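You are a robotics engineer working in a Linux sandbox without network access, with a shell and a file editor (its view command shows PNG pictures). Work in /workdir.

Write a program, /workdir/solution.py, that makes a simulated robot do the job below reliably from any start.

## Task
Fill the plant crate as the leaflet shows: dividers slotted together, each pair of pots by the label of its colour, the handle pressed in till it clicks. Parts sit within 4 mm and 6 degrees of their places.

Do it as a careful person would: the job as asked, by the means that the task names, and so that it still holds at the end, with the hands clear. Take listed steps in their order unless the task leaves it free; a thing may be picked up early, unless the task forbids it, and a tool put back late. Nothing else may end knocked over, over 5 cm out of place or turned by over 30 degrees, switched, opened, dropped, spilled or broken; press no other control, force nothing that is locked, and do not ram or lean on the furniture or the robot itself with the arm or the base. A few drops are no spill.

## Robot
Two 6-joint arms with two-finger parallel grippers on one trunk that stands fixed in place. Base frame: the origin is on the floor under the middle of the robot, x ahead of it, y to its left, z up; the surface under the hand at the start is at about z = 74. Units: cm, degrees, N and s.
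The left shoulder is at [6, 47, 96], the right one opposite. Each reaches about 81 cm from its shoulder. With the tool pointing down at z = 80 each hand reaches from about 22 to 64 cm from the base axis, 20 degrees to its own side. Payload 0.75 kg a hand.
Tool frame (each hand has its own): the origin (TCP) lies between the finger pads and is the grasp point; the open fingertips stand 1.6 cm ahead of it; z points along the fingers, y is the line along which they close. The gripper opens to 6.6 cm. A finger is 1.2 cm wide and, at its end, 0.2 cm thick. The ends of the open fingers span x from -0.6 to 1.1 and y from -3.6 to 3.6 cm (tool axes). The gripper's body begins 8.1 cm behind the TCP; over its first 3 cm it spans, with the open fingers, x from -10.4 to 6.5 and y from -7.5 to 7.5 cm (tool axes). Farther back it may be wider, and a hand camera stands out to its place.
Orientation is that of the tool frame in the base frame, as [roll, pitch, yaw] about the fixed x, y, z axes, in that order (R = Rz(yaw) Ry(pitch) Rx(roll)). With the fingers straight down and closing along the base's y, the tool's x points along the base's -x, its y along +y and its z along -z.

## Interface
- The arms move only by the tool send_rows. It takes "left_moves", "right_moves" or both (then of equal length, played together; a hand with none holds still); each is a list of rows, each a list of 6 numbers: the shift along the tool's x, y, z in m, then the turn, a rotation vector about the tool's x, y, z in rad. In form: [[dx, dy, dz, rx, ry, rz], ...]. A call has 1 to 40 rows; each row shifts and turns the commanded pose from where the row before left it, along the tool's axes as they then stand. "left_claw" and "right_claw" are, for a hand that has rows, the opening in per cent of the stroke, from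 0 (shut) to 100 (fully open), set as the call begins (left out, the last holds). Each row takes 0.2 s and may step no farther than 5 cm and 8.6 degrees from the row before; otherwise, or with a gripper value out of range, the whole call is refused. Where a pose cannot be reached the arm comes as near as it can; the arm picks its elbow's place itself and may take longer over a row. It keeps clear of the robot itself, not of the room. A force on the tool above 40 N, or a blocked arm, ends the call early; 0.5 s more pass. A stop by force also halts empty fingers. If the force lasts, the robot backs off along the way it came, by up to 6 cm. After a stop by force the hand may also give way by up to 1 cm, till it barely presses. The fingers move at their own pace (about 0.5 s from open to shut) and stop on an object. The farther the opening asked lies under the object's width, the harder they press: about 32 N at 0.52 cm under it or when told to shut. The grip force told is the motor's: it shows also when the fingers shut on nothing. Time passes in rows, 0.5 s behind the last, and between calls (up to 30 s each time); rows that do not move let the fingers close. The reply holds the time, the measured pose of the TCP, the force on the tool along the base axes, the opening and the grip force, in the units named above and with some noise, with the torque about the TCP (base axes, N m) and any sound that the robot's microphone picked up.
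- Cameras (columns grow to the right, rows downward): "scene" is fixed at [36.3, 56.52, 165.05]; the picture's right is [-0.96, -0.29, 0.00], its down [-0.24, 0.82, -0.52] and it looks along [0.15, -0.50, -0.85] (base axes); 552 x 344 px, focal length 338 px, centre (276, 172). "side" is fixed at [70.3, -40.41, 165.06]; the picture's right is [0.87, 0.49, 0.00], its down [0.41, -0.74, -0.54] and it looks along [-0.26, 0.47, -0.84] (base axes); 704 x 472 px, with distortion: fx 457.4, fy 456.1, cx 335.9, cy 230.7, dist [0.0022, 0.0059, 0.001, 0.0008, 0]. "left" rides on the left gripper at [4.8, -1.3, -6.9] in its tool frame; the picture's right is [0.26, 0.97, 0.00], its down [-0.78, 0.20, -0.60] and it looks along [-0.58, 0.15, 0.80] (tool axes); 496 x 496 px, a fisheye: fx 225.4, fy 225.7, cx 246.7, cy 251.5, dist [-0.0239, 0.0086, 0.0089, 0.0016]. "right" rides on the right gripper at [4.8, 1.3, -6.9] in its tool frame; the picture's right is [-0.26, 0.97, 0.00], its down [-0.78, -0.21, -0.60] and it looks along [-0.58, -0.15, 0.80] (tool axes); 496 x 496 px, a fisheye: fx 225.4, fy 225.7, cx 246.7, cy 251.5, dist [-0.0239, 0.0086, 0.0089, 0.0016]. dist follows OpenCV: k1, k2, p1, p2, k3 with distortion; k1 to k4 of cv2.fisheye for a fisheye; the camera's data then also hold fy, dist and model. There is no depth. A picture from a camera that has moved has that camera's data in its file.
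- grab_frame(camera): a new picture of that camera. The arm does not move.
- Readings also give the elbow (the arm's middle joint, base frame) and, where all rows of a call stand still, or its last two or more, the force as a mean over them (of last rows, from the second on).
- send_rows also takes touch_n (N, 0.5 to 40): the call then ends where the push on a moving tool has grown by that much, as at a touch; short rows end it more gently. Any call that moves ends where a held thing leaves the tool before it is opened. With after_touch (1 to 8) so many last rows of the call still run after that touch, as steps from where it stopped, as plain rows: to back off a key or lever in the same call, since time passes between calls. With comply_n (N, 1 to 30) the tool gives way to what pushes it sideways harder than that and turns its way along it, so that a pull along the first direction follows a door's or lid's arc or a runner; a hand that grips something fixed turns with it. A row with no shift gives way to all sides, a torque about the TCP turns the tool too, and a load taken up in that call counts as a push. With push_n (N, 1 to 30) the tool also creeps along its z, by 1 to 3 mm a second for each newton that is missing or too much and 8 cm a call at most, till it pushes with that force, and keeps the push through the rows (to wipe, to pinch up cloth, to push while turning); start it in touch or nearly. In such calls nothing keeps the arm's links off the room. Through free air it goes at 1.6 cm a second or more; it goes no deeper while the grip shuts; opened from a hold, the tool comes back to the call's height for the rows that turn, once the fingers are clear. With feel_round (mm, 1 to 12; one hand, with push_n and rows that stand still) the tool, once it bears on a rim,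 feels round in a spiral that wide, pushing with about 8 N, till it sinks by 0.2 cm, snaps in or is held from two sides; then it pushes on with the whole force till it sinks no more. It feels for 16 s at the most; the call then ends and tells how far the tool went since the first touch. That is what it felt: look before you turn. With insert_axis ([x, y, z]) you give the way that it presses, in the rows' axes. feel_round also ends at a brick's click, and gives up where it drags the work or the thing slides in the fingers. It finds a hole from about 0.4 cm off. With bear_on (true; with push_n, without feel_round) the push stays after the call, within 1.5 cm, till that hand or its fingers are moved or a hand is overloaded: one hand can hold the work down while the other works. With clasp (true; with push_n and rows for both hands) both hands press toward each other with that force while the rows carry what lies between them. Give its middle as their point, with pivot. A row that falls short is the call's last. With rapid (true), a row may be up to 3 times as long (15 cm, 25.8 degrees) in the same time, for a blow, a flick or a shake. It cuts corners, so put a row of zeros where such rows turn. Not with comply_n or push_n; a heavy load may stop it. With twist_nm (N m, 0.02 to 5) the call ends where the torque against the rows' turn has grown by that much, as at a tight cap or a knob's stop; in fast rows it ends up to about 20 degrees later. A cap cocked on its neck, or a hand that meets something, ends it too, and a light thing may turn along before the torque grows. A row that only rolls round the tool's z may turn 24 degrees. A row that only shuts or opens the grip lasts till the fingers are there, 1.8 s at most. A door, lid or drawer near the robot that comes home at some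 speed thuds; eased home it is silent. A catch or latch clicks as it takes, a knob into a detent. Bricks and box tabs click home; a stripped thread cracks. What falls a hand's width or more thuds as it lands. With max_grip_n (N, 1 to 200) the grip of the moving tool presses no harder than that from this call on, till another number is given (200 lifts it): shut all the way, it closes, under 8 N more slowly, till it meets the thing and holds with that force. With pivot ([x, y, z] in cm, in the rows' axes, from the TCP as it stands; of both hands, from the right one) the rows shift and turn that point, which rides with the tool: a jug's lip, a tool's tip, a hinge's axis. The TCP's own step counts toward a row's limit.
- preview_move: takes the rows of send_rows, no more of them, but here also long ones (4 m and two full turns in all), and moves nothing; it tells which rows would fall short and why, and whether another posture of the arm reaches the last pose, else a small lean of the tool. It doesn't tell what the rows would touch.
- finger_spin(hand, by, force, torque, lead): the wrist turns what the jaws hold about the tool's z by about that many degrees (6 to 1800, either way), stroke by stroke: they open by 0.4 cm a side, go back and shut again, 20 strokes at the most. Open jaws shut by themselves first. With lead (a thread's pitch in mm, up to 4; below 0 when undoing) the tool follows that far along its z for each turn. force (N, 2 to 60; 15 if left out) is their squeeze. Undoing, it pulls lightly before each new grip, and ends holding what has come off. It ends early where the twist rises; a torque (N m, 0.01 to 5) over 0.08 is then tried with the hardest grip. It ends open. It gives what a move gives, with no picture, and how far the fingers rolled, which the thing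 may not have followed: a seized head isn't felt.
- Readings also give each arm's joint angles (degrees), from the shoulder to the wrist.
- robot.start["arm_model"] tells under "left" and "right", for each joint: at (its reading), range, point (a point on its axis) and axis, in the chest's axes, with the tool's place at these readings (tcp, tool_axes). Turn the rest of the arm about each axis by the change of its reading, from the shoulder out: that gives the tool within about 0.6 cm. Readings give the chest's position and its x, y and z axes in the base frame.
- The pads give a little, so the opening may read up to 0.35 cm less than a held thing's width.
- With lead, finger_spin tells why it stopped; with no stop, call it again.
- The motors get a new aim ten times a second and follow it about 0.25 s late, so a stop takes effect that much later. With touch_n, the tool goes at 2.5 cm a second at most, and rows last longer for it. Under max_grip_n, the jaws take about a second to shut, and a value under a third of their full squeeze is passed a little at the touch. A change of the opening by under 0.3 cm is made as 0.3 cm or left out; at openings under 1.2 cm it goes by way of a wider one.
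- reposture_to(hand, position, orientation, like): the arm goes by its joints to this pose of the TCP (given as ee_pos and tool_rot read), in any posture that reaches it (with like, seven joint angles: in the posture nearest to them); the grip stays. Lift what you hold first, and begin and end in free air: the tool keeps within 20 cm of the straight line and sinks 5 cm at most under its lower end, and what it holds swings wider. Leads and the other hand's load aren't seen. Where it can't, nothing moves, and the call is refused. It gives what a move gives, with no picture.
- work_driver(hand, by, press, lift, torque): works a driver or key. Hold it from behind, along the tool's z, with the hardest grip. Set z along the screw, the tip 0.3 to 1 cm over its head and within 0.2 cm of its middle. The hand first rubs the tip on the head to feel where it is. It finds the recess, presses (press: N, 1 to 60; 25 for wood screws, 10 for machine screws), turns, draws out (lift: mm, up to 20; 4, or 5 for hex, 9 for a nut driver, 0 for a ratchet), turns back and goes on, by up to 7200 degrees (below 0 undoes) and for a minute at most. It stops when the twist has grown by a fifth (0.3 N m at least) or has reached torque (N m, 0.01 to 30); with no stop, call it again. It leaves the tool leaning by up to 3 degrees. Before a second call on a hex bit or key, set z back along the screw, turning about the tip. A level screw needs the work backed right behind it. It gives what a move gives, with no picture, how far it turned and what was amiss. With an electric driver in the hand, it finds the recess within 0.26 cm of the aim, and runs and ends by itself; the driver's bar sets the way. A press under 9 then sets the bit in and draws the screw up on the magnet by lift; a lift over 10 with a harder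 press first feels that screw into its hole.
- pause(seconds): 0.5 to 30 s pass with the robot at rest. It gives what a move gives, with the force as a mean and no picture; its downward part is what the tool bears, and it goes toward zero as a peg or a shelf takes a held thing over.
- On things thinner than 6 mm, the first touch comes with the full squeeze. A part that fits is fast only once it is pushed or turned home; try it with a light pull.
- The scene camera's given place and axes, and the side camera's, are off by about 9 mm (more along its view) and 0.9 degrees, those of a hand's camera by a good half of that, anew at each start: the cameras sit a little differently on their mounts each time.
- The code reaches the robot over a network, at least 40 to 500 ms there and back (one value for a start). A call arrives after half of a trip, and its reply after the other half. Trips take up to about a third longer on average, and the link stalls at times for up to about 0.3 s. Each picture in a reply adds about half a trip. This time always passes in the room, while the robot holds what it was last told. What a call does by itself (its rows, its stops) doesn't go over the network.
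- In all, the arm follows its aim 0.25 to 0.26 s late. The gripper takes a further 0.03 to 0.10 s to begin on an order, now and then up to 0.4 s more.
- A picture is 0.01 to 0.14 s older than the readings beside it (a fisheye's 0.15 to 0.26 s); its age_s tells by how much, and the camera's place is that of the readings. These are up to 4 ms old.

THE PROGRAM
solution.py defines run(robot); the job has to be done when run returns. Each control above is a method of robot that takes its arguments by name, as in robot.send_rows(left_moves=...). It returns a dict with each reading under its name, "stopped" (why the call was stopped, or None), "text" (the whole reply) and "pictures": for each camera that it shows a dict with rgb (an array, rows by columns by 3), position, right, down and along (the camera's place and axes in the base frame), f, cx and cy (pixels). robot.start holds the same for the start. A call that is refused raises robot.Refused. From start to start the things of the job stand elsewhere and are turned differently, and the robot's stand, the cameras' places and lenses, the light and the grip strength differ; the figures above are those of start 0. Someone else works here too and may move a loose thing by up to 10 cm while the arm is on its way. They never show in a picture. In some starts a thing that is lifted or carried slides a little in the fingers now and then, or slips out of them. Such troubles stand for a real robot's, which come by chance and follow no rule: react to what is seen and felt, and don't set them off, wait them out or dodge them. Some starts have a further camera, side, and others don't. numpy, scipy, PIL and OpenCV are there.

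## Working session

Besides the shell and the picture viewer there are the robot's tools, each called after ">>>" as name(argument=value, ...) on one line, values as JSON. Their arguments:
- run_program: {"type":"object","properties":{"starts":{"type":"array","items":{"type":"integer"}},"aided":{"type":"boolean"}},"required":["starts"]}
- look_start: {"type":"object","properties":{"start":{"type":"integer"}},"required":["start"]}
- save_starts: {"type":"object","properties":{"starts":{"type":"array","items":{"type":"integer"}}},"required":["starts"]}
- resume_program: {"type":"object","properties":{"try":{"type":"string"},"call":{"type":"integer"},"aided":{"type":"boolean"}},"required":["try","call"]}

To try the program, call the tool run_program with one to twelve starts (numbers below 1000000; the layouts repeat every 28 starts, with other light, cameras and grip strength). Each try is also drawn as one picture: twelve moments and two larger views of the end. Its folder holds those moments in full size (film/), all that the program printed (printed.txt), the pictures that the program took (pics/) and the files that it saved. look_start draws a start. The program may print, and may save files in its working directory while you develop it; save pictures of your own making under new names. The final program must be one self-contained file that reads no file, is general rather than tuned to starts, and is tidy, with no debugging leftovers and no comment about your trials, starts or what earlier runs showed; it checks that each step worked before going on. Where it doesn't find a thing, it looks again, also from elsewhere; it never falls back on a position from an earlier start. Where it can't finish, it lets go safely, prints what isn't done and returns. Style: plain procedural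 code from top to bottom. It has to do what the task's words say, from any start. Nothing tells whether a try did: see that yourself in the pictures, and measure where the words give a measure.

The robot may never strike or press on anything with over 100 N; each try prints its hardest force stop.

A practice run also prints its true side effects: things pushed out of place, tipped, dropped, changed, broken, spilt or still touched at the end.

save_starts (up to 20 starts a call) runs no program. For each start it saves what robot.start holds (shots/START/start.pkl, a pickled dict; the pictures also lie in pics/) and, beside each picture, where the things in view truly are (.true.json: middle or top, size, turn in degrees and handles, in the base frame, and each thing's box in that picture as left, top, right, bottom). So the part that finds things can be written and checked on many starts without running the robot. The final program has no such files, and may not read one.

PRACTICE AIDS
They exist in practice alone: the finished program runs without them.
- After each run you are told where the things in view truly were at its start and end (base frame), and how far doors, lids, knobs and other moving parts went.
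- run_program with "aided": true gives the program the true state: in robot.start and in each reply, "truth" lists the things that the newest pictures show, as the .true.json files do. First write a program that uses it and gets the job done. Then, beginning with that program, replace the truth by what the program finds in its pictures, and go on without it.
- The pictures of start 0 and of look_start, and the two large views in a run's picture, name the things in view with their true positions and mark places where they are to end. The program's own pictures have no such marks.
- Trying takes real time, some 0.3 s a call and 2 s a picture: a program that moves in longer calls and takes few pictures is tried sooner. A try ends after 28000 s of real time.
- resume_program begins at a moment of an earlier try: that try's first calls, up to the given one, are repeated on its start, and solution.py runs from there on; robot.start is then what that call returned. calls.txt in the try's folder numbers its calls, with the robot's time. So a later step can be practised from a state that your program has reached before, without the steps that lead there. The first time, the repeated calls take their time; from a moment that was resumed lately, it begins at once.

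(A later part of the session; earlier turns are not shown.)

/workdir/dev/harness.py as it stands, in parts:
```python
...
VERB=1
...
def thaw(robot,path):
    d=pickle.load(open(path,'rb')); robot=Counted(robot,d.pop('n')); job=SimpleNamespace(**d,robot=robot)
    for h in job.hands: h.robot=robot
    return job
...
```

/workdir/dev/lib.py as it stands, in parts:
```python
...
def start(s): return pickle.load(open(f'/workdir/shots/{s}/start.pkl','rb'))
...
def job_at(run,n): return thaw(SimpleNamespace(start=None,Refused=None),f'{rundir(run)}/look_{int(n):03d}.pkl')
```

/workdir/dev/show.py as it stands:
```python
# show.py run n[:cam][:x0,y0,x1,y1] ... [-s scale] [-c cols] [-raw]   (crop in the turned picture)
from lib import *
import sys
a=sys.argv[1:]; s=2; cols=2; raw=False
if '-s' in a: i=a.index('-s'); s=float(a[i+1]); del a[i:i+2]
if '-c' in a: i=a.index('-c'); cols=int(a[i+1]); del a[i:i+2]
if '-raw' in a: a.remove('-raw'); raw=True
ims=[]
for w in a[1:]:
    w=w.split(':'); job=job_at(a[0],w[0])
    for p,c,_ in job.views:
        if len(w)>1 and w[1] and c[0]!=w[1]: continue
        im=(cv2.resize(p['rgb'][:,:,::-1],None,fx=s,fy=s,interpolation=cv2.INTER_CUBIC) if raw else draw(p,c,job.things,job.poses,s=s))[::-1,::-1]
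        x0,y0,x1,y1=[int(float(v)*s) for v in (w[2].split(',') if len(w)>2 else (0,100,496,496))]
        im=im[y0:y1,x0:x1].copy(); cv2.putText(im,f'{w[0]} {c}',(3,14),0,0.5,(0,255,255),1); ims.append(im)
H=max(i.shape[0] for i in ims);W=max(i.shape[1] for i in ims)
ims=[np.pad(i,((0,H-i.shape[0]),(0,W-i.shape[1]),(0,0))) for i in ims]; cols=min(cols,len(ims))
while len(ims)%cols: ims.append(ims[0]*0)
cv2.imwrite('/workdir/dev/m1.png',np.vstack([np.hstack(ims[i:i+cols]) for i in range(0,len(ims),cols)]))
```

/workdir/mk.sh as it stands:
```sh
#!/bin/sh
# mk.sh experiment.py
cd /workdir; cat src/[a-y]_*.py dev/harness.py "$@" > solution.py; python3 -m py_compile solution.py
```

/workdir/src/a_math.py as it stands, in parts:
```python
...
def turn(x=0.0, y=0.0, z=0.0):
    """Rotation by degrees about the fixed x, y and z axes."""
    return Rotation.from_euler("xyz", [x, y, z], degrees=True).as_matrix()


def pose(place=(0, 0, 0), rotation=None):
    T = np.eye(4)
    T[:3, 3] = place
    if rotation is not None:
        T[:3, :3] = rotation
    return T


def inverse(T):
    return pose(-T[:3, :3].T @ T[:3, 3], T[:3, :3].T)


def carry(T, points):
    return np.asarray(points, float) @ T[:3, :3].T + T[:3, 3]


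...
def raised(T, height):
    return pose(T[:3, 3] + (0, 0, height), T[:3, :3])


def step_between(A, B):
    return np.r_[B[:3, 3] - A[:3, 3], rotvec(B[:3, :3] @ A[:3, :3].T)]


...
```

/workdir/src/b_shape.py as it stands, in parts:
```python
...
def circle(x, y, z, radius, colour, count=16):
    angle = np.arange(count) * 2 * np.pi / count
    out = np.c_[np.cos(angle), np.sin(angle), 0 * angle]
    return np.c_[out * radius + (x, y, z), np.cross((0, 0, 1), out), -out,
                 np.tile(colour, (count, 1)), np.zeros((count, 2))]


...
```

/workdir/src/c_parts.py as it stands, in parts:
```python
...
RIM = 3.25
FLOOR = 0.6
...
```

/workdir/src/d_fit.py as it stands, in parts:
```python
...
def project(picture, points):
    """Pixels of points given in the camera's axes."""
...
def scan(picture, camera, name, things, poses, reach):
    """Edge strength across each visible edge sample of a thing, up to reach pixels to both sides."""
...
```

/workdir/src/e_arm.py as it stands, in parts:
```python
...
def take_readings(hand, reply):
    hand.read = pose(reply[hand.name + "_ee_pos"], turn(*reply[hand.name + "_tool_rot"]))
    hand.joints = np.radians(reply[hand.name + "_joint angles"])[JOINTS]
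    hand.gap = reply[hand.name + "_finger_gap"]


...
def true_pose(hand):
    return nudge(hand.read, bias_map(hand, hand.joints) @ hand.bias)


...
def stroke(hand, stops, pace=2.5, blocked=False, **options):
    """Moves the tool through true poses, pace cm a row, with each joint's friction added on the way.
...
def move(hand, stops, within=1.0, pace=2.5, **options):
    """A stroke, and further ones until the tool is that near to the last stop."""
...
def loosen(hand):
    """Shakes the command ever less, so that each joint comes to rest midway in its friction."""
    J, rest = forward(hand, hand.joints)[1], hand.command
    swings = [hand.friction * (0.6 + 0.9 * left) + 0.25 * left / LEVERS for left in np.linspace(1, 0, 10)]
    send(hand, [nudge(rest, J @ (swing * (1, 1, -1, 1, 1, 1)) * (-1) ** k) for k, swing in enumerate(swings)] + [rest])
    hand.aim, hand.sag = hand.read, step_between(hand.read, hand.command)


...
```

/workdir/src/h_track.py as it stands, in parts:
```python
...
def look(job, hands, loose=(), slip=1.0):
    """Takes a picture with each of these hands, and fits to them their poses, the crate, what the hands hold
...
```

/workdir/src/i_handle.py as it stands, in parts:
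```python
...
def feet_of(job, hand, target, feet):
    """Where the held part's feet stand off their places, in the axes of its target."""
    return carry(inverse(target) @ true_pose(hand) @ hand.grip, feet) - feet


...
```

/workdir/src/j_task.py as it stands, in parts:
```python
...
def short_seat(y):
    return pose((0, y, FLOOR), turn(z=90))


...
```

```bash
cd /workdir; cat > dev/x8.py <<'EOF'
def feel(hand, push, radius, axis):
    r=hand.robot.send_rows(**{hand.name+'_moves':[[0.0]*6]*2},push_n=push,feel_round=radius,insert_axis=(np.array(axis,float)@true_pose(hand)[:3,:3]).tolist())
    take_readings(hand,r); hand.command=hand.aim=hand.read
    return r
def run(robot):
    lab=abs(robot.start['time']-0)>200
    job=thaw(robot,'/workdir/runs/019_start21/look_253.pkl' if lab else '/workdir/runs/019_start0/look_060.pkl'); L,R=job.hands
    mouth,feet=(pose((6.97,-6.6,RIM)),np.array([(0,.5,0),(0,-.5,0)])) if lab else (raised(short_seat(-3.3),RIM-FLOOR),np.array([(0,6.7,0),(0,-6.7,0)]))
    global VERB; VERB=0
    rng=np.random.default_rng(1)
    def off(): return (feet_of(job,L,job.poses['crate']@mouth,feet)*10).ravel().round(1)
    for k in range(8):
        look(job,[L]); c0=job.poses['crate']
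        move(L,[job.poses['crate']@raised(mouth,0.4)@inverse(L.grip)],0.25,0.7)
        a=off(); t=job.robot.last['time']
        r=feel(L,8 if k%2 else 5,4,(0,0,-1))
        if k==0: print(r['text'])
        b=off(); look(job,[L])
        print(k,'from',a,'to',b,'seen',off(),'t',round(r['time']-t,1),'crate',(step_between(c0,job.poses['crate'])*MM)[[0,1,5]],'grip',L.grip[:3,3]*10,r['stopped'],[v for kk,v in r.items() if 'fe' in kk],r['left_contact_force'])
        stroke(L,[raised(true_pose(L),1.0-off()[2]/10)],0.7,True); loosen(L)
EOF
./mk.sh dev/x8.py
```

```text
(no output)
```

>>> resume_program(try="019_start21", call=253, aided=true)

```text
start 21: the program ran to its end; ended at 611 s after 80 calls; force stops 0; side effects: crate label is still touched; picture: runs/020_start21/film.png
truly, at the start (base frame, cm): short divider middle [39.5, 28.3, 76.8], turned -90.0 degrees; short divider middle [43.5, 28.3, 76.8], turned -90.0 degrees; long divider middle [47.5, 28.3, 76.8], turned -90.0 degrees; potted purple pup middle [47.2, -37.5, 78.3], turned -51.0 degrees; potted purple pup middle [28.7, -30.5, 78.3], turned 93.0 degrees; purple label middle [31.5, 20.8, 79.8], turned -90.0 degrees; potted green pup middle [28.6, -2.1, 78.3], turned -116.0 degrees; potted green pup middle [57.4, -31.8, 78.3], turned -50.0 degrees; green label middle [31.5, 35.8, 79.8], turned -90.0 degrees; potted yellow pup middle [39.4, -32.3, 78.3], turned -118.0 degrees; potted yellow pup middle [30.6, -9.4, 78.3], turned 113.0 degrees; yellow label middle [31.5, 28.3, 79.8], turned -90.0 degrees; crate handle middle [55.3, 28.3, 82.4], turned -90.0 degrees; blue potting board middle [42.5, -0.2, 76.1], turned -90.0 degrees; plant crate middle [47.0, -0.2, 77.1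], turned -90.0 degrees
truly, at the end (base frame, cm): short divider middle [38.1, -2.1, 77.1], turned 0.0 degrees; short divider middle [38.0, 4.5, 77.1], turned 0.0 degrees; long divider middle [38.0, 1.2, 77.1], turned -90.0 degrees; potted purple pup middle [41.3, 7.8, 78.9], turned -7.0 degrees; potted purple pup middle [34.6, 7.7, 78.9], turned 119.0 degrees; purple label middle [31.5, 20.8, 79.8], turned -90.0 degrees; potted green pup middle [34.9, 1.4, 78.9], turned -119.0 degrees; potted green pup middle [41.2, 1.3, 78.9], turned -11.0 degrees; green label middle [31.5, 35.8, 79.8], turned -90.0 degrees; potted yellow pup middle [34.7, -5.2, 78.9], turned -85.0 degrees; potted yellow pup middle [41.4, -5.2, 78.9], turned 106.0 degrees; yellow label middle [45.7, -5.3, 84.0], turned -89.0 degrees; crate handle middle [55.9, 28.2, 82.3], turned -90.0 degrees; blue potting board middle [42.5, -0.2, 76.1], turned -90.0 degrees; plant crate middle [38.0, 1.2, 77.1], turned -90.0 degrees; crate leaflet middle [76.0, -1.7, 87.3], turned -83.0 degrees
ose is now the measured one [] [17.2, -16.7, 6.0]
1 from [-3.5 -3.   7.3 -3.5 -3.   7.3] to [  2.7 -12.3  -3.3   2.8 -12.3  -2.8] seen [  1.9 -13.8  -2.    1.9 -13.8  -1.5] t 18.2 crate [ 0.19  0.14 -0.09] grip [28.29 -0.58 83.8 ] None [] [13.8, -12.7, 16.2]
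  STOP 280 stopped in row 2 (left hand): it sank and bears again, or is held from two sides; the commanded pose is now the measured one
2 from [ 1.1  2.1 -1.5  1.2  2.1 -1.6] to [ 11.2  -1.2 -34.3  11.3  -1.2 -34.1] seen [ 10.5  -3.1 -34.1  10.6  -3.1 -33.8] t 9.9 crate [-0.08  0.02  0.  ] grip [27.74 -0.7  83.38] stopped in row 2 (left hand): it sank and bears again, or is held from two sides; the commanded pose is now the measured one [] [16.5, -14.8, 6.1]
3 from [-3.2 -2.   1.7 -3.3 -2.   1.6] to [ 1.7 -3.1 -7.3  1.9 -3.1 -6.9] seen [ 0.3 -8.  -3.4  0.5 -8.  -2.5] t 18.1 crate [0.01 0.58 0.  ] grip [25.36 -0.57 83.01] None [] [-3.6, 3.8, 14.2]
  STOP 300 stopped in row 2 (left hand): it sank and bears again, or is held from two sides; the commanded pose is now the measured one
4 from [3.8 1.3 5.8 3.8 1.3 5.9] to [  9.4  -2.8 -35.1   9.6  -2.8 -34.9] seen [  9.9  -7.4 -35.    9.9  -7.4 -34.6] t 7.6 crate [-1.92  0.92  0.74] grip [25.19 -0.6  82.6 ] stopped in row 2 (left hand): it sank and bears again, or is held from two sides; the commanded pose is now the measured one [] [16.3, -15.8, 6.1]
5 from [ 2.   3.9 -0.1  2.1  3.9 -0.1] to [ 11.7   3.5 -27.5  11.7   3.5 -27.3] seen [ 11.1   1.2 -26.4  11.1   1.2 -25.9] t 18.1 crate [ 0.15 -0.35 -0.11] grip [23.51 -0.35 82.02] None [] [-18.6, 19.0, 0.0]
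  STOP 320 stopped in row 2 (left hand): it sank and bears again, or is held from two sides; the commanded pose is now the measured one
6 from [-1.3 -2.2  6.3 -1.4 -2.2  6.3] to [  2.9  -4.5 -29.9   3.   -4.5 -29.7] seen [  2.1  -6.4 -29.3   2.1  -6.4 -28.9] t 7.9 crate [-0.16  0.14  0.01] grip [22.64 -0.39 81.56] stopped in row 2 (left hand): it sank and bears again, or is held from two sides; the commanded pose is now the measured one [] [11.5, -11.9, 4.7]
  STOP 330 stopped in row 2 (left hand): it sank and bears again, or is held from two sides; the commanded pose is now the measured one
7 from [2.7 2.2 4.  2.8 2.2 3.9] to [ 12.4  -1.4 -36.6  12.5  -1.4 -36.3] seen [ 11.1  -4.6 -37.1  11.2  -4.6 -36.5] t 19.9 crate [-0.02 -0.37 -0.03] grip [21.47 -0.74 82.58] stopped in row 2 (left hand): it sank and bears again, or is held from two sides; the commanded pose is now the measured one [] [16.5, -14.8, 5.0]
```

```bash
cd /workdir; cat > dev/x8.py <<'EOF'
def run(robot):
    lab=abs(robot.start['time']-0)>200
    job=thaw(robot,'/workdir/runs/019_start21/look_253.pkl' if lab else '/workdir/runs/019_start0/look_060.pkl'); L,R=job.hands
    if lab: mouth,corner,alpha,start=pose((6.97,-6.6,RIM)),np.array([-0.145,0.5,0]),10,np.array([0.25,-0.25])
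    else: mouth,corner,alpha,start=raised(short_seat(-3.3),RIM-FLOOR),np.array([0.2,6.7,0]),1.0,np.array([0.3,-0.09])*(-1,1)
    side=np.sign(corner[0]); feet=np.array([corner,corner*(1,-1,1)])
    global VERB; VERB=0
    def off(): return (feet_of(job,L,job.poses['crate']@mouth,feet)*10).ravel().round(1)
    def at(x,y,z,R): return job.poses['crate']@mouth@pose(corner+(x,y,z),R)@pose(-corner)@inverse(L.grip)
    for k,(beta,pre,push) in enumerate([(15,0.4,0.5),(15,0.4,0.5),(15,0.7,0.7),(15,0.7,0.7),(15,0.4,0.3),(8,0.4,0.5),(8,0.7,0.7),(0,0.5,0.5)]):
        Rt=turn(y=side*beta)@turn(x=-alpha)
        stroke(L,[at(*start,1.2,Rt)],1.0); look(job,[L]); c0=job.poses['crate']; t=job.robot.last.get('time'); n=job.robot.n
        move(L,[at(*start,0.4,Rt)],0.25,0.7); print(k,(beta,pre,push),'hover',off(),job.robot.n-n)
        stroke(L,[at(*start,-pre,Rt)],0.3,True); print('   touch',off())
        stroke(L,[at(side*push,start[1],-pre-0.2,Rt)],0.15,True); print('   across',off())
        stroke(L,[at(side*push*0.7,push,-pre-0.5,Rt)],0.15,True); print('   along',off())
        look(job,[L]); print('   seen',off(),'crate',(step_between(c0,job.poses['crate'])*MM)[[0,1,5]],'grip',L.grip[:3,3]*10)
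        if off()[2]<-1:
            stroke(L,[at(side*push*0.3,push*0.3,-pre-0.9,np.eye(3))],0.4,True); print('   upright',off())
            look(job,[L]); print('   seen',off(),'crate',(step_between(c0,job.poses['crate'])*MM)[[0,1,5]],'grip',L.grip[:3,3]*10)
        L.aim=L.read
        stroke(L,[raised(true_pose(L),1.2-off()[2]/10)],0.7,True); loosen(L)
EOF
./mk.sh dev/x8.py
```

```text
(no output)
```

>>> resume_program(try="019_start21", call=253, aided=true)

```text
start 21: the program ran to its end; ended at 582 s after 116 calls; force stops 0; side effects: crate label is still touched; picture: runs/021_start21/film.png
truly, at the start (base frame, cm): short divider middle [39.5, 28.3, 76.8], turned -90.0 degrees; short divider middle [43.5, 28.3, 76.8], turned -90.0 degrees; long divider middle [47.5, 28.3, 76.8], turned -90.0 degrees; potted purple pup middle [47.2, -37.5, 78.3], turned -51.0 degrees; potted purple pup middle [28.7, -30.5, 78.3], turned 93.0 degrees; purple label middle [31.5, 20.8, 79.8], turned -90.0 degrees; potted green pup middle [28.6, -2.1, 78.3], turned -116.0 degrees; potted green pup middle [57.4, -31.8, 78.3], turned -50.0 degrees; green label middle [31.5, 35.8, 79.8], turned -90.0 degrees; potted yellow pup middle [39.4, -32.3, 78.3], turned -118.0 degrees; potted yellow pup middle [30.6, -9.4, 78.3], turned 113.0 degrees; yellow label middle [31.5, 28.3, 79.8], turned -90.0 degrees; crate handle middle [55.3, 28.3, 82.4], turned -90.0 degrees; blue potting board middle [42.5, -0.2, 76.1], turned -90.0 degrees; plant crate middle [47.0, -0.2, 77.1], turned -90.0 degrees
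truly, at the end (base frame, cm): short divider middle [37.8, -2.0, 77.1], turned -1.0 degrees; short divider middle [37.8, 4.6, 77.1], turned -1.0 degrees; long divider middle [37.8, 1.3, 77.1], turned -91.0 degrees; potted purple pup middle [41.2, 7.9, 78.9], turned -8.0 degrees; potted purple pup middle [34.5, 7.9, 78.9], turned 118.0 degrees; purple label middle [31.5, 20.8, 79.8], turned -90.0 degrees; potted green pup middle [34.7, 1.6, 78.9], turned -120.0 degrees; potted green pup middle [41.0, 1.4, 78.9], turned -12.0 degrees; green label middle [31.5, 35.8, 79.8], turned -90.0 degrees; potted yellow pup middle [34.4, -5.0, 78.9], turned -86.0 degrees; potted yellow pup middle [41.1, -5.1, 78.9], turned 105.0 degrees; yellow label middle [44.6, -5.7, 85.0], turned -91.0 degrees; crate handle middle [55.8, 28.2, 82.3], turned -90.0 degrees; plant crate middle [37.8, 1.4, 77.1], turned -91.0 degrees; blue potting board middle [42.5, -0.2, 76.1], turned -90.0 degrees; crate leaflet middle [76.0, -1.7, 87.3], turned -83.0 degrees
7 -0.1  -0.05] grip [30.31  0.07 85.69]
2 (15, 0.7, 0.7) hover [ 0.5 -2.4  3.5  0.  -2.2  5.1] 4
   touch [ 6.5 -1.8 -2.   6.1 -1.6 -0.3]
   across [-0.5 -2.8 -3.5 -0.8 -2.6 -1.7]
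   along [ 0.   4.8 -7.3 -0.4  4.9 -5.5]
   seen [ 0.2  4.2 -7.1 -0.1  4.4 -5.3] crate [-0.31  0.35  0.06] grip [29.08  0.04 85.89]
   upright [  0.9   4.8 -17.7   1.    4.8 -17.7]
   seen [  0.1   1.2 -17.7   0.2   1.2 -17.2] crate [-0.22  0.19  0.01] grip [25.78 -1.   87.3 ]
3 (15, 0.7, 0.7) hover [5.4 0.5 2.  5.  0.6 3.7] 5
   touch [ 0.4 -5.7 -3.2 -0.1 -5.5 -1.4]
   across [-2.3 -5.2 -4.1 -2.8 -5.  -2.4]
   along [-1.3  3.1 -7.3 -1.9  3.3 -5.5]
   seen [ 0.1  4.4 -7.6 -0.3  4.5 -6.1] crate [-0.4   0.31  0.06] grip [27.51  0.78 87.05]
   upright [  0.6   4.9 -16.8   0.6   4.9 -16.9]
   seen [  0.2   0.7 -16.5   0.2   0.8 -16.1] crate [-0.3   0.4  -0.01] grip [24.11 -0.43 88.63]
4 (15, 0.4, 0.3) hover [3.5 0.4 2.  3.  0.5 3.6] 5
   touch [ 1.  -6.1 -1.6  0.6 -5.9  0.2]
   across [-1.3 -5.8 -3.4 -1.7 -5.6 -1.7]
   along [-1.4 -1.8 -3.5 -1.9 -1.7 -1.7]
   seen [-1.1 -2.9 -3.4 -1.5 -2.8 -1.5] crate [-0.12  0.26  0.03] grip [23.38  0.02 88.88]
   upright [ 1.4 -0.4 -9.4  1.5 -0.4 -9.3]
   seen [ 0.3 -0.3 -8.4  0.4 -0.3 -8.3] crate [ 0.12  0.09 -0.02] grip [22.88 -0.48 88.77]
5 (8, 0.4, 0.5) hover [-2.7 -4.   3.  -3.  -3.9  4.7] 5
   touch [ 6.4 -0.7 -3.   6.2 -0.6 -1.3]
   across [-0.9 -3.3 -4.1 -1.  -3.1 -2.3]
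   along [-0.4  2.  -7.2 -0.6  2.2 -5.4]
   seen [ 0.1  0.8 -7.7 -0.1  1.  -5.8] crate [0.   0.13 0.01] grip [22.96  0.2  89.22]
   upright [  0.4   1.5 -12.6   0.4   1.5 -12.5]
   seen [ -0.5   0.1 -11.5  -0.5   0.1 -11.3] crate [ 0.16  0.13 -0.02] grip [21.88 -0.33 89.33]
6 (8, 0.7, 0.7) hover [5.8 0.2 1.6 5.6 0.3 3.3] 5
   touch [ 0.6 -5.3 -3.6  0.4 -5.1 -1.9]
   across [-2.8 -4.3 -4.5 -3.1 -4.1 -2.6]
   along [-1.9  3.2 -7.8 -2.2  3.3 -5.9]
   seen [-0.8  4.2 -9.1 -1.   4.3 -7.4] crate [-0.19  0.24  0.06] grip [24.32  0.91 89.36]
   upright [  0.4   3.9 -14.3   0.4   3.9 -14.3]
   seen [ -0.6   0.6 -13.8  -0.6   0.6 -13.5] crate [-0.16 -0.09 -0.03] grip [21.14 -0.05 89.91]
7 (0, 0.5, 0.5) hover [ 3.6 -0.6  4.7  3.6 -0.4  6.4] 2
   touch [ 1.7 -5.4 -0.   1.7 -5.3  1.8]
   across [-1.7 -3.8 -4.3 -1.7 -3.6 -2.5]
   along [-1.3  3.1 -5.2 -1.3  3.3 -3.3]
   seen [-0.9  1.9 -5.8 -0.9  2.1 -3.9] crate [ 0.32  0.16 -0.02] grip [21.02  0.04 89.92]
   upright [-1.2 -2.4 -3.9 -1.2 -2.4 -3.9]
   seen [-1.8 -3.  -3.3 -1.8 -3.  -3.1] crate [-0.27 -0.1   0.01] grip [20.29 -0.37 89.87]
```

>>> resume_program(try="019_start0", call=60, aided=true)

```text
start 0: the program ran to its end; ended at 317 s after 106 calls; force stops 0; side effects: crate short is still touched; picture: runs/022_start0/film.png
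truly, at the start (base frame, cm): short divider middle [44.5, 33.3, 76.8], turned -90.0 degrees; short divider middle [48.5, 33.3, 76.8], turned -90.0 degrees; long divider middle [52.5, 33.3, 76.8], turned -90.0 degrees; potted purple pup middle [58.3, -21.3, 78.3], turned 169.0 degrees; potted purple pup middle [38.8, -33.4, 78.3], turned -112.0 degrees; purple label middle [36.5, 25.8, 79.8], turned -90.0 degrees; potted green pup middle [35.6, 2.8, 78.3], turned 161.0 degrees; potted green pup middle [52.1, -30.1, 78.3], turned -109.0 degrees; green label middle [36.5, 40.8, 79.8], turned -90.0 degrees; potted yellow pup middle [34.3, -11.2, 78.3], turned -84.0 degrees; potted yellow pup middle [48.0, -14.1, 78.3], turned 111.0 degrees; yellow label middle [36.5, 33.3, 79.8], turned -90.0 degrees; crate handle middle [60.3, 33.3, 82.4], turned -90.0 degrees; blue potting board middle [47.5, 4.8, 76.1], turned -90.0 degrees; plant crate middle [52.0, 4.8, 77.1], turned -90.0 degrees
truly, at the end (base frame, cm): short divider middle [35.7, 2.4, 80.9], turned -8.0 degrees; short divider middle [48.5, 33.3, 76.8], turned -90.0 degrees; long divider middle [52.5, 33.3, 76.8], turned -90.0 degrees; potted purple pup middle [58.3, -21.3, 78.3], turned 170.0 degrees; potted purple pup middle [38.8, -33.4, 78.3], turned -112.0 degrees; purple label middle [36.5, 25.8, 79.8], turned -90.0 degrees; potted green pup middle [43.5, -22.1, 78.3], turned 134.0 degrees; potted green pup middle [52.1, -30.1, 78.3], turned -109.0 degrees; green label middle [36.5, 40.8, 79.8], turned -90.0 degrees; potted yellow pup middle [35.8, -17.3, 78.3], turned -90.0 degrees; potted yellow pup middle [48.0, -14.1, 78.3], turned 111.0 degrees; yellow label middle [36.5, 33.3, 79.8], turned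 -90.0 degrees; crate handle middle [60.3, 33.3, 82.4], turned -90.0 degrees; plant crate middle [36.2, 5.8, 77.1], turned -97.0 degrees; blue potting board middle [47.5, 4.8, 76.1], turned -90.0 degrees
[-4.5 -1.9  6.1 -3.3 -1.9  9.1] 5
   touch [-2.1  1.4 -3.5 -2.4  1.4 -1.9]
   across [ 4.6  1.  -4.9  4.4  1.  -1.9]
   along [ 4.6  4.1 -7.2  5.   4.2 -3.9]
   seen [-0.8  0.7 -6.1 -0.1  0.7 -4.9] crate [-3.53  3.62 -0.48] grip [-15.11   0.41  31.55]
   upright [  2.1   1.8 -12.6   1.9   1.8 -12.1]
   seen [  0.9   0.6 -13.1   0.8   0.6 -12.8] crate [-5.19  4.88 -0.45] grip [-15.11   0.35  31.82]
3 (15, 0.7, 0.7) hover [-4.5 -1.3  4.4 -3.5 -1.2  7.3] 4
   touch [-3.5 -2.2 -3.3 -3.4 -2.1 -0.8]
   across [ 4.1 -0.9 -8.1  4.  -0.9 -5.3]
   along [ 3.7 -0.2 -8.7  4.4 -0.2 -4.7]
   seen [-1.1 -0.6 -8.1 -0.7 -0.6 -5.9] crate [-0.62  3.42 -0.14] grip [-15.01   0.44  32.15]
   upright [  1.6   1.3 -17.6   1.6   1.3 -17.3]
   seen [  0.3  -0.5 -17.5   0.3  -0.5 -17.3] crate [-1.56  5.5   0.04] grip [-15.     0.45  32.26]
4 (15, 0.4, 0.3) hover [-2.6  2.1  2.1 -2.2  2.1  3.5] 5
   touch [-4.6 -3.4 -1.1 -3.1 -3.3  2.3]
   across [ 1.2 -2.1 -5.   2.7 -2.1 -1.8]
   along [ 1.3 -0.5 -7.1  2.7 -0.5 -3.5]
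   seen [-0.9 -1.1 -7.1  2.6 -1.  -3.1] crate [-0.59  0.95 -0.42] grip [-14.97   0.36  32.11]
   upright [ 0.9 -1.4 -9.1  1.6 -1.4 -7.4]
   seen [ -0.6  -1.5 -10.8   1.3  -1.4  -6.8] crate [-1.03  2.32 -0.69] grip [-14.58   0.61  32.46]
5 (8, 0.4, 0.5) hover [1.8 2.3 1.  1.8 2.3 1.8] 5
   touch [-7.2 -3.9  0.5 -5.9 -3.8  4.4]
   across [ 1.7 -1.  -3.9  2.5 -1.  -0.8]
   along [ 2.4  3.2 -8.5  3.2  3.3 -4.9]
   seen [-0.4  0.6 -8.7  2.9  0.7 -4.7] crate [-1.81  1.42 -0.92] grip [-15.52   0.65  31.94]
   upright [-0.1  0.1 -9.5  0.4  0.2 -8.5]
   seen [-0.6  0.3 -9.6 -0.2  0.3 -8.2] crate [-2.    1.93 -0.94] grip [-15.47   0.69  31.77]
6 (8, 0.7, 0.7) hover [-3.3 -1.2  3.  -2.9 -1.1  5.3] 3
   touch [-0.1  0.6 -6.3 -0.2  0.6 -3.8]
   across [ 6.8  2.  -5.5  7.   2.  -3.2]
   along [ 6.8  3.4 -7.1  7.2  3.4 -3.6]
   seen [-0.1  0.6 -6.9  4.4  0.7 -3.6] crate [-0.7   4.54 -1.51] grip [-15.8    0.58  31.45]
   upright [ 2.2  1.5 -8.9  3.3  1.5 -8. ]
   seen [  0.8   0.8 -10.7   3.6   0.8  -7.3] crate [-2.39  5.23 -2.11] grip [-15.91   0.58  31.73]
7 (0, 0.5, 0.5) hover [-3.1 -1.7  3.2 -2.8 -1.7  5. ] 1
   touch [-4.  -2.9 -4.6 -3.7 -2.9 -1. ]
   across [ 3.9  0.2 -9.9  2.9  0.2 -7.2]
   along [  4.4   3.7 -13.7   3.9   3.7 -10.3]
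   seen [  0.3   0.9 -12.9   1.7   0.9 -10.6] crate [-2.45  2.92 -0.9 ] grip [-15.83   0.72  31.16]
   upright [ -0.4   0.5 -15.   -0.2   0.5 -14.4]
   seen [ -0.7   0.3 -15.3  -0.    0.3 -13.9] crate [-2.68  2.89 -0.99] grip [-15.62   0.68  31.2 ]
```

```bash
cd /workdir; head -40 runs/021_start21/printed.txt | cut -c1-150;  head -30 runs/022_start0/printed.txt | cut -c1-150
```

```text
0 (15, 0.4, 0.5) hover [ 5.  -0.7  4.5  4.5 -0.6  6.1] 5
   touch [ 0.6 -3.4 -1.7  0.1 -3.3 -0. ]
   across [-3.8 -4.3 -2.3 -4.3 -4.1 -0.6]
   along [-3.1  0.8 -2.1 -3.6  1.  -0.3]
   seen [-2.7  1.1 -2.  -3.2  1.3 -0.3] crate [-0.17 -0.03  0.04] grip [30.3   0.06 85.41]
   upright [-0.4  0.8 -9.6 -0.4  0.8 -9.5]
   seen [-0.5  0.6 -9.1 -0.5  0.6 -9.1] crate [-0.09 -0.06  0.01] grip [30.24 -0.3  85.28]
1 (15, 0.4, 0.5) hover [ 8.4 -3.5  9.   8.  -3.4 10.8] 5
   touch [-0.7 -3.2 -2.9 -1.1 -3.1 -1.2]
   across [-3.3 -2.1 -3.9 -3.7 -2.  -2.3]
   along [-2.6  3.2 -5.5 -3.2  3.3 -3.8]
   seen [-0.5  5.  -5.6 -0.9  5.1 -4.1] crate [-0.23 -0.04  0.02] grip [32.85  1.08 84.18]
   upright [  0.    4.8 -14.4   0.1   4.8 -14.4]
   seen [ -1.    1.5 -13.7  -0.9   1.5 -13.4] crate [ 0.17 -0.1  -0.05] grip [30.31  0.07 85.69]
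2 (15, 0.7, 0.7) hover [ 0.5 -2.4  3.5  0.  -2.2  5.1] 4
   touch [ 6.5 -1.8 -2.   6.1 -1.6 -0.3]
   across [-0.5 -2.8 -3.5 -0.8 -2.6 -1.7]
   along [ 0.   4.8 -7.3 -0.4  4.9 -5.5]
   seen [ 0.2  4.2 -7.1 -0.1  4.4 -5.3] crate [-0.31  0.35  0.06] grip [29.08  0.04 85.89]
   upright [  0.9   4.8 -17.7   1.    4.8 -17.7]
   seen [  0.1   1.2 -17.7   0.2   1.2 -17.2] crate [-0.22  0.19  0.01] grip [25.78 -1.   87.3 ]
3 (15, 0.7, 0.7) hover [5.4 0.5 2.  5.  0.6 3.7] 5
   touch [ 0.4 -5.7 -3.2 -0.1 -5.5 -1.4]
   across [-2.3 -5.2 -4.1 -2.8 -5.  -2.4]
   along [-1.3  3.1 -7.3 -1.9  3.3 -5.5]
   seen [ 0.1  4.4 -7.6 -0.3  4.5 -6.1] crate [-0.4   0.31  0.06] grip [27.51  0.78 87.05]
   upright [  0.6   4.9 -16.8   0.6   4.9 -16.9]
   seen [  0.2   0.7 -16.5   0.2   0.8 -16.1] crate [-0.3   0.4  -0.01] grip [24.11 -0.43 88.63]
4 (15, 0.4, 0.3) hover [3.5 0.4 2.  3.  0.5 3.6] 5
   touch [ 1.  -6.1 -1.6  0.6 -5.9  0.2]
   across [-1.3 -5.8 -3.4 -1.7 -5.6 -1.7]
   along [-1.4 -1.8 -3.5 -1.9 -1.7 -1.7]
   seen [-1.1 -2.9 -3.4 -1.5 -2.8 -1.5] crate [-0.12  0.26  0.03] grip [23.38  0.02 88.88]
   upright [ 1.4 -0.4 -9.4  1.5 -0.4 -9.3]
   seen [ 0.3 -0.3 -8.4  0.4 -0.3 -8.3] crate [ 0.12  0.09 -0.02] grip [22.88 -0.48 88.77]
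5 (8, 0.4, 0.5) hover [-2.7 -4.   3.  -3.  -3.9  4.7] 5
   touch [ 6.4 -0.7 -3.   6.2 -0.6 -1.3]
   across [-0.9 -3.3 -4.1 -1.  -3.1 -2.3]
   along [-0.4  2.  -7.2 -0.6  2.2 -5.4]
   seen [ 0.1  0.8 -7.7 -0.1  1.  -5.8] crate [0.   0.13 0.01] grip [22.96  0.2  89.22]
0 (15, 0.4, 0.5) hover [-0.9 -0.4  3.2  0.6 -0.4  4.8] 2
   touch [-2.  -0.  -2.8 -1.6 -0.  -0.7]
   across [ 2.3  0.5 -5.5  2.2  0.5 -3.1]
   along [ 2.9  1.9 -7.6  3.6  1.9 -5. ]
   seen [-1.   0.8 -7.  -0.6  0.8 -6.2] crate [-1.31  2.41 -0.38] grip [-15.14   0.36  31.1 ]
   upright [  1.6   2.1 -13.    1.8   2.1 -12.7]
   seen [  0.4   0.6 -13.2   0.8   0.6 -13. ] crate [-2.65  2.72 -0.11] grip [-15.12   0.33  31.34]
1 (15, 0.4, 0.5) hover [-2.5 -0.2  5.  -1.5 -0.2  7.3] 1
   touch [-3.3 -2.  -2.  -2.6 -2.   0.5]
   across [ 2.  -2.5 -3.4  3.5 -2.5 -0.1]
   along [ 1.8  0.9 -5.4  2.7  1.  -1.8]
   seen [-0.6  0.5 -5.7  1.7  0.6 -2.2] crate [-0.63  1.01 -0.39] grip [-15.12   0.4   31.8 ]
   upright [ 0.3 -0.6 -9.2  0.3 -0.6 -8.2]
   seen [ -0.1  -0.8 -10.6   0.2  -0.7  -8.4] crate [-0.98  0.89 -0.4 ] grip [-15.05   0.57  32.24]
2 (15, 0.7, 0.7) hover [-4.5 -1.9  6.1 -3.3 -1.9  9.1] 5
   touch [-2.1  1.4 -3.5 -2.4  1.4 -1.9]
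   across [ 4.6  1.  -4.9  4.4  1.  -1.9]
   along [ 4.6  4.1 -7.2  5.   4.2 -3.9]
   seen [-0.8  0.7 -6.1 -0.1  0.7 -4.9] crate [-3.53  3.62 -0.48] grip [-15.11   0.41  31.55]
   upright [  2.1   1.8 -12.6   1.9   1.8 -12.1]
   seen [  0.9   0.6 -13.1   0.8   0.6 -12.8] crate [-5.19  4.88 -0.45] grip [-15.11   0.35  31.82]
3 (15, 0.7, 0.7) hover [-4.5 -1.3  4.4 -3.5 -1.2  7.3] 4
   touch [-3.5 -2.2 -3.3 -3.4 -2.1 -0.8]
   across [ 4.1 -0.9 -8.1  4.  -0.9 -5.3]
   along [ 3.7 -0.2 -8.7  4.4 -0.2 -4.7]
   seen [-1.1 -0.6 -8.1 -0.7 -0.6 -5.9] crate [-0.62  3.42 -0.14] grip [-15.01   0.44  32.15]
   upright [  1.6   1.3 -17.6   1.6   1.3 -17.3]
   seen [  0.3  -0.5 -17.5   0.3  -0.5 -17.3] crate [-1.56  5.5   0.04] grip [-15.     0.45  32.26]
4 (15, 0.4, 0.3) hover [-2.6  2.1  2.1 -2.2  2.1  3.5] 5
   touch [-4.6 -3.4 -1.1 -3.1 -3.3  2.3]
```

```bash
cd /workdir; ls runs/022_start0/*.pkl | tr '\n' ' ' | sed 's/runs.022_start0.look_//g'; echo; ls runs/021_start21/*.pkl | tr '\n' ' ' | sed 's/runs.021_start21.look_//g'
```

```text
062.pkl 068.pkl 070.pkl 074.pkl 079.pkl 081.pkl 085.pkl 094.pkl 096.pkl 100.pkl 108.pkl 110.pkl 114.pkl 123.pkl 125.pkl 129.pkl 138.pkl 140.pkl 144.pkl 151.pkl 153.pkl 157.pkl 162.pkl 164.pkl 
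255.pkl 264.pkl 266.pkl 270.pkl 279.pkl 281.pkl 285.pkl 293.pkl 295.pkl 299.pkl 308.pkl 310.pkl 314.pkl 323.pkl 325.pkl 329.pkl 338.pkl 340.pkl 344.pkl 353.pkl 355.pkl 359.pkl 365.pkl 367.pkl 
```

```bash
cd /workdir/dev; python3 show.py 022_0 151::130,130,370,400 153::130,130,370,400 -s 3 -c 2; cp m1.png m2.png;  python3 show.py 021_21 264::190,180,330,330 266::190,180,330,330 -s 5 -c 2
```

```text
(no output)
```

View /workdir/dev/m2.png

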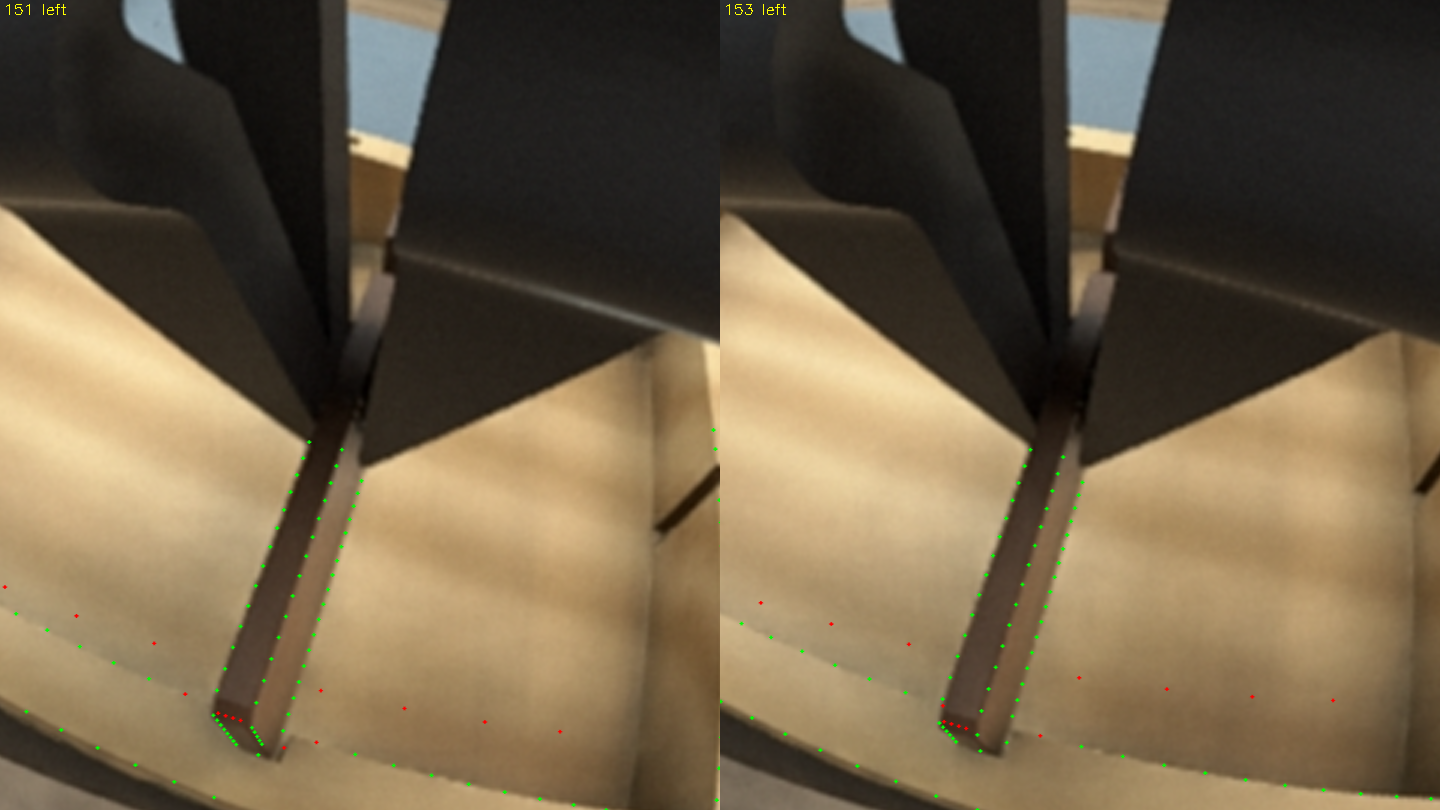

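View /workdir/dev/m1.png

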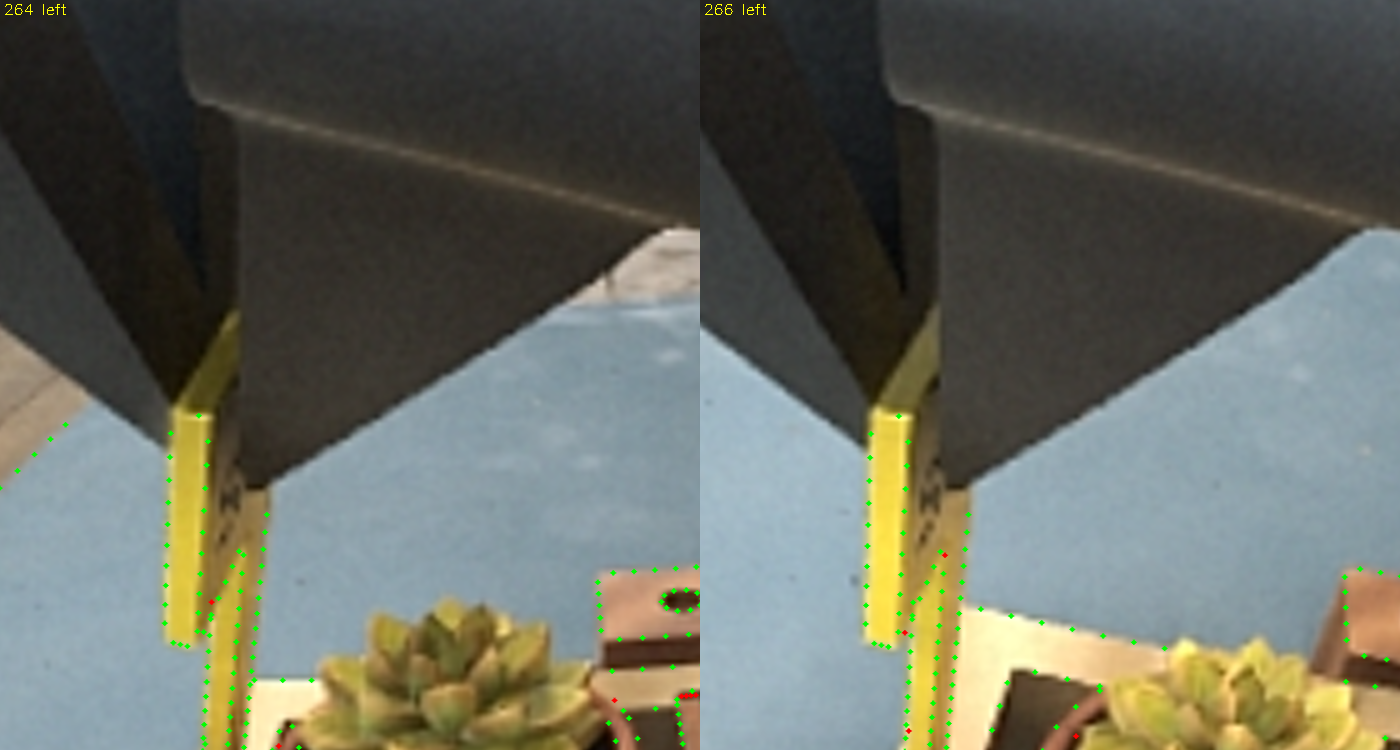

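```bash
cd /workdir/dev; python3 show.py 021_21 264::190,330,300,440 266::190,330,300,440 255::190,330,300,440 -s 4.5 -c 3 ; cp m1.png m2.png; python3 show.py 021_21 264::190,330,300,440 266::190,330,300,440 255::190,330,300,440 -s 4.5 -c 3 -raw; python3 -c "
import cv2,numpy as np
cv2.imwrite('m1.png',np.vstack([cv2.imread('m2.png'),cv2.imread('m1.png')]))"
```

```text
(no output)
```

View /workdir/dev/m1.png

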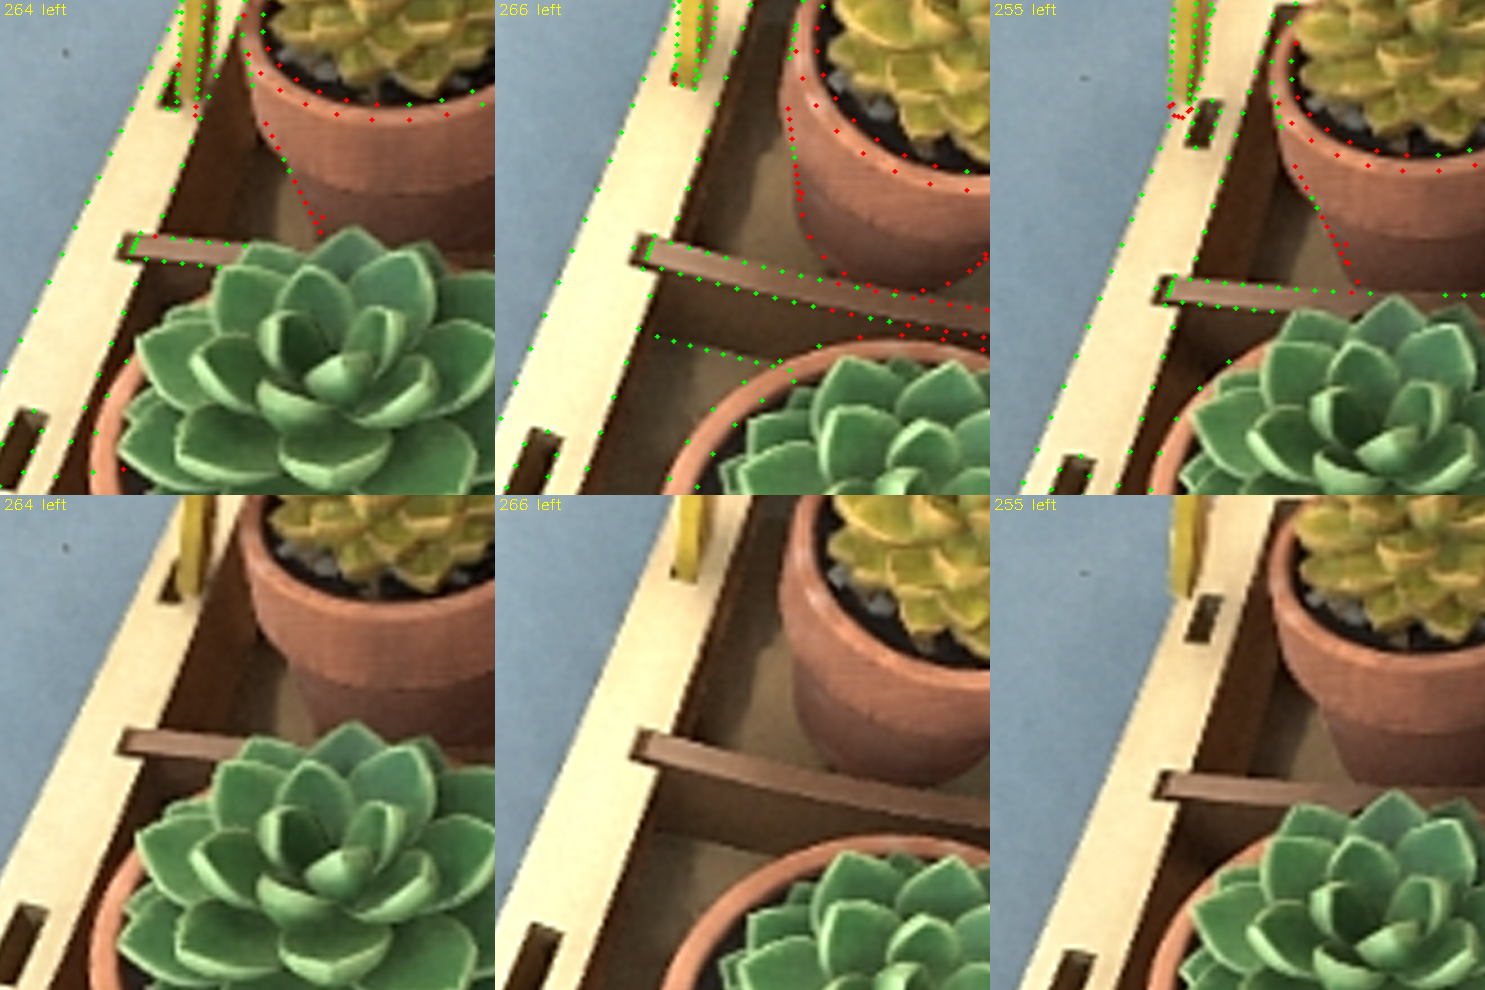

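```bash
cd /workdir/dev; cat > t_crop.py <<'EOF'
from lib import *
import sys
# t_crop.py run name x,y,z half n[:cam]...
run,name,pt,half=sys.argv[1],sys.argv[2],np.array(eval(sys.argv[3]),float),float(sys.argv[4]); ims=[]
for w in sys.argv[5:]:
    w=w.split(':'); job=job_at(run,w[0])
    nm=name if name!='held' else job.hands[0].holds
    for p,c,_ in job.views:
        if len(w)>1 and c[0]!=w[1]: continue
        P=carry(inverse(job.poses[c])@job.poses[nm],pt); uv=project(p,P); h=half*225/np.linalg.norm(P); s=160/h
        M=np.array([[-s,0,160+s*uv[0]],[0,-s,160+s*uv[1]]]); im=cv2.warpAffine(p['rgb'][:,:,::-1].copy(),M,(320,320),flags=cv2.INTER_CUBIC); im2=im.copy()
        for n in (nm,'crate'):
            l=scan(p,c,n,job.things,job.poses,2)
            if l is not None:
                for q in l['uv']: cv2.circle(im2,tuple(np.rint(M@np.r_[q,1]).astype(int).tolist()),1,(255,255,0),-1)
        cv2.putText(im,f'{w[0]} {c}',(3,14),0,0.5,(0,255,255),1); ims.append(np.vstack([im,im2]))
cv2.imwrite('m1.png',np.hstack(ims))
EOF
python3 t_crop.py 019_21 held 0,0,0.3 1.8 255:r 309:r 309:l 368:r 440:r
```

```text
(no output)
```

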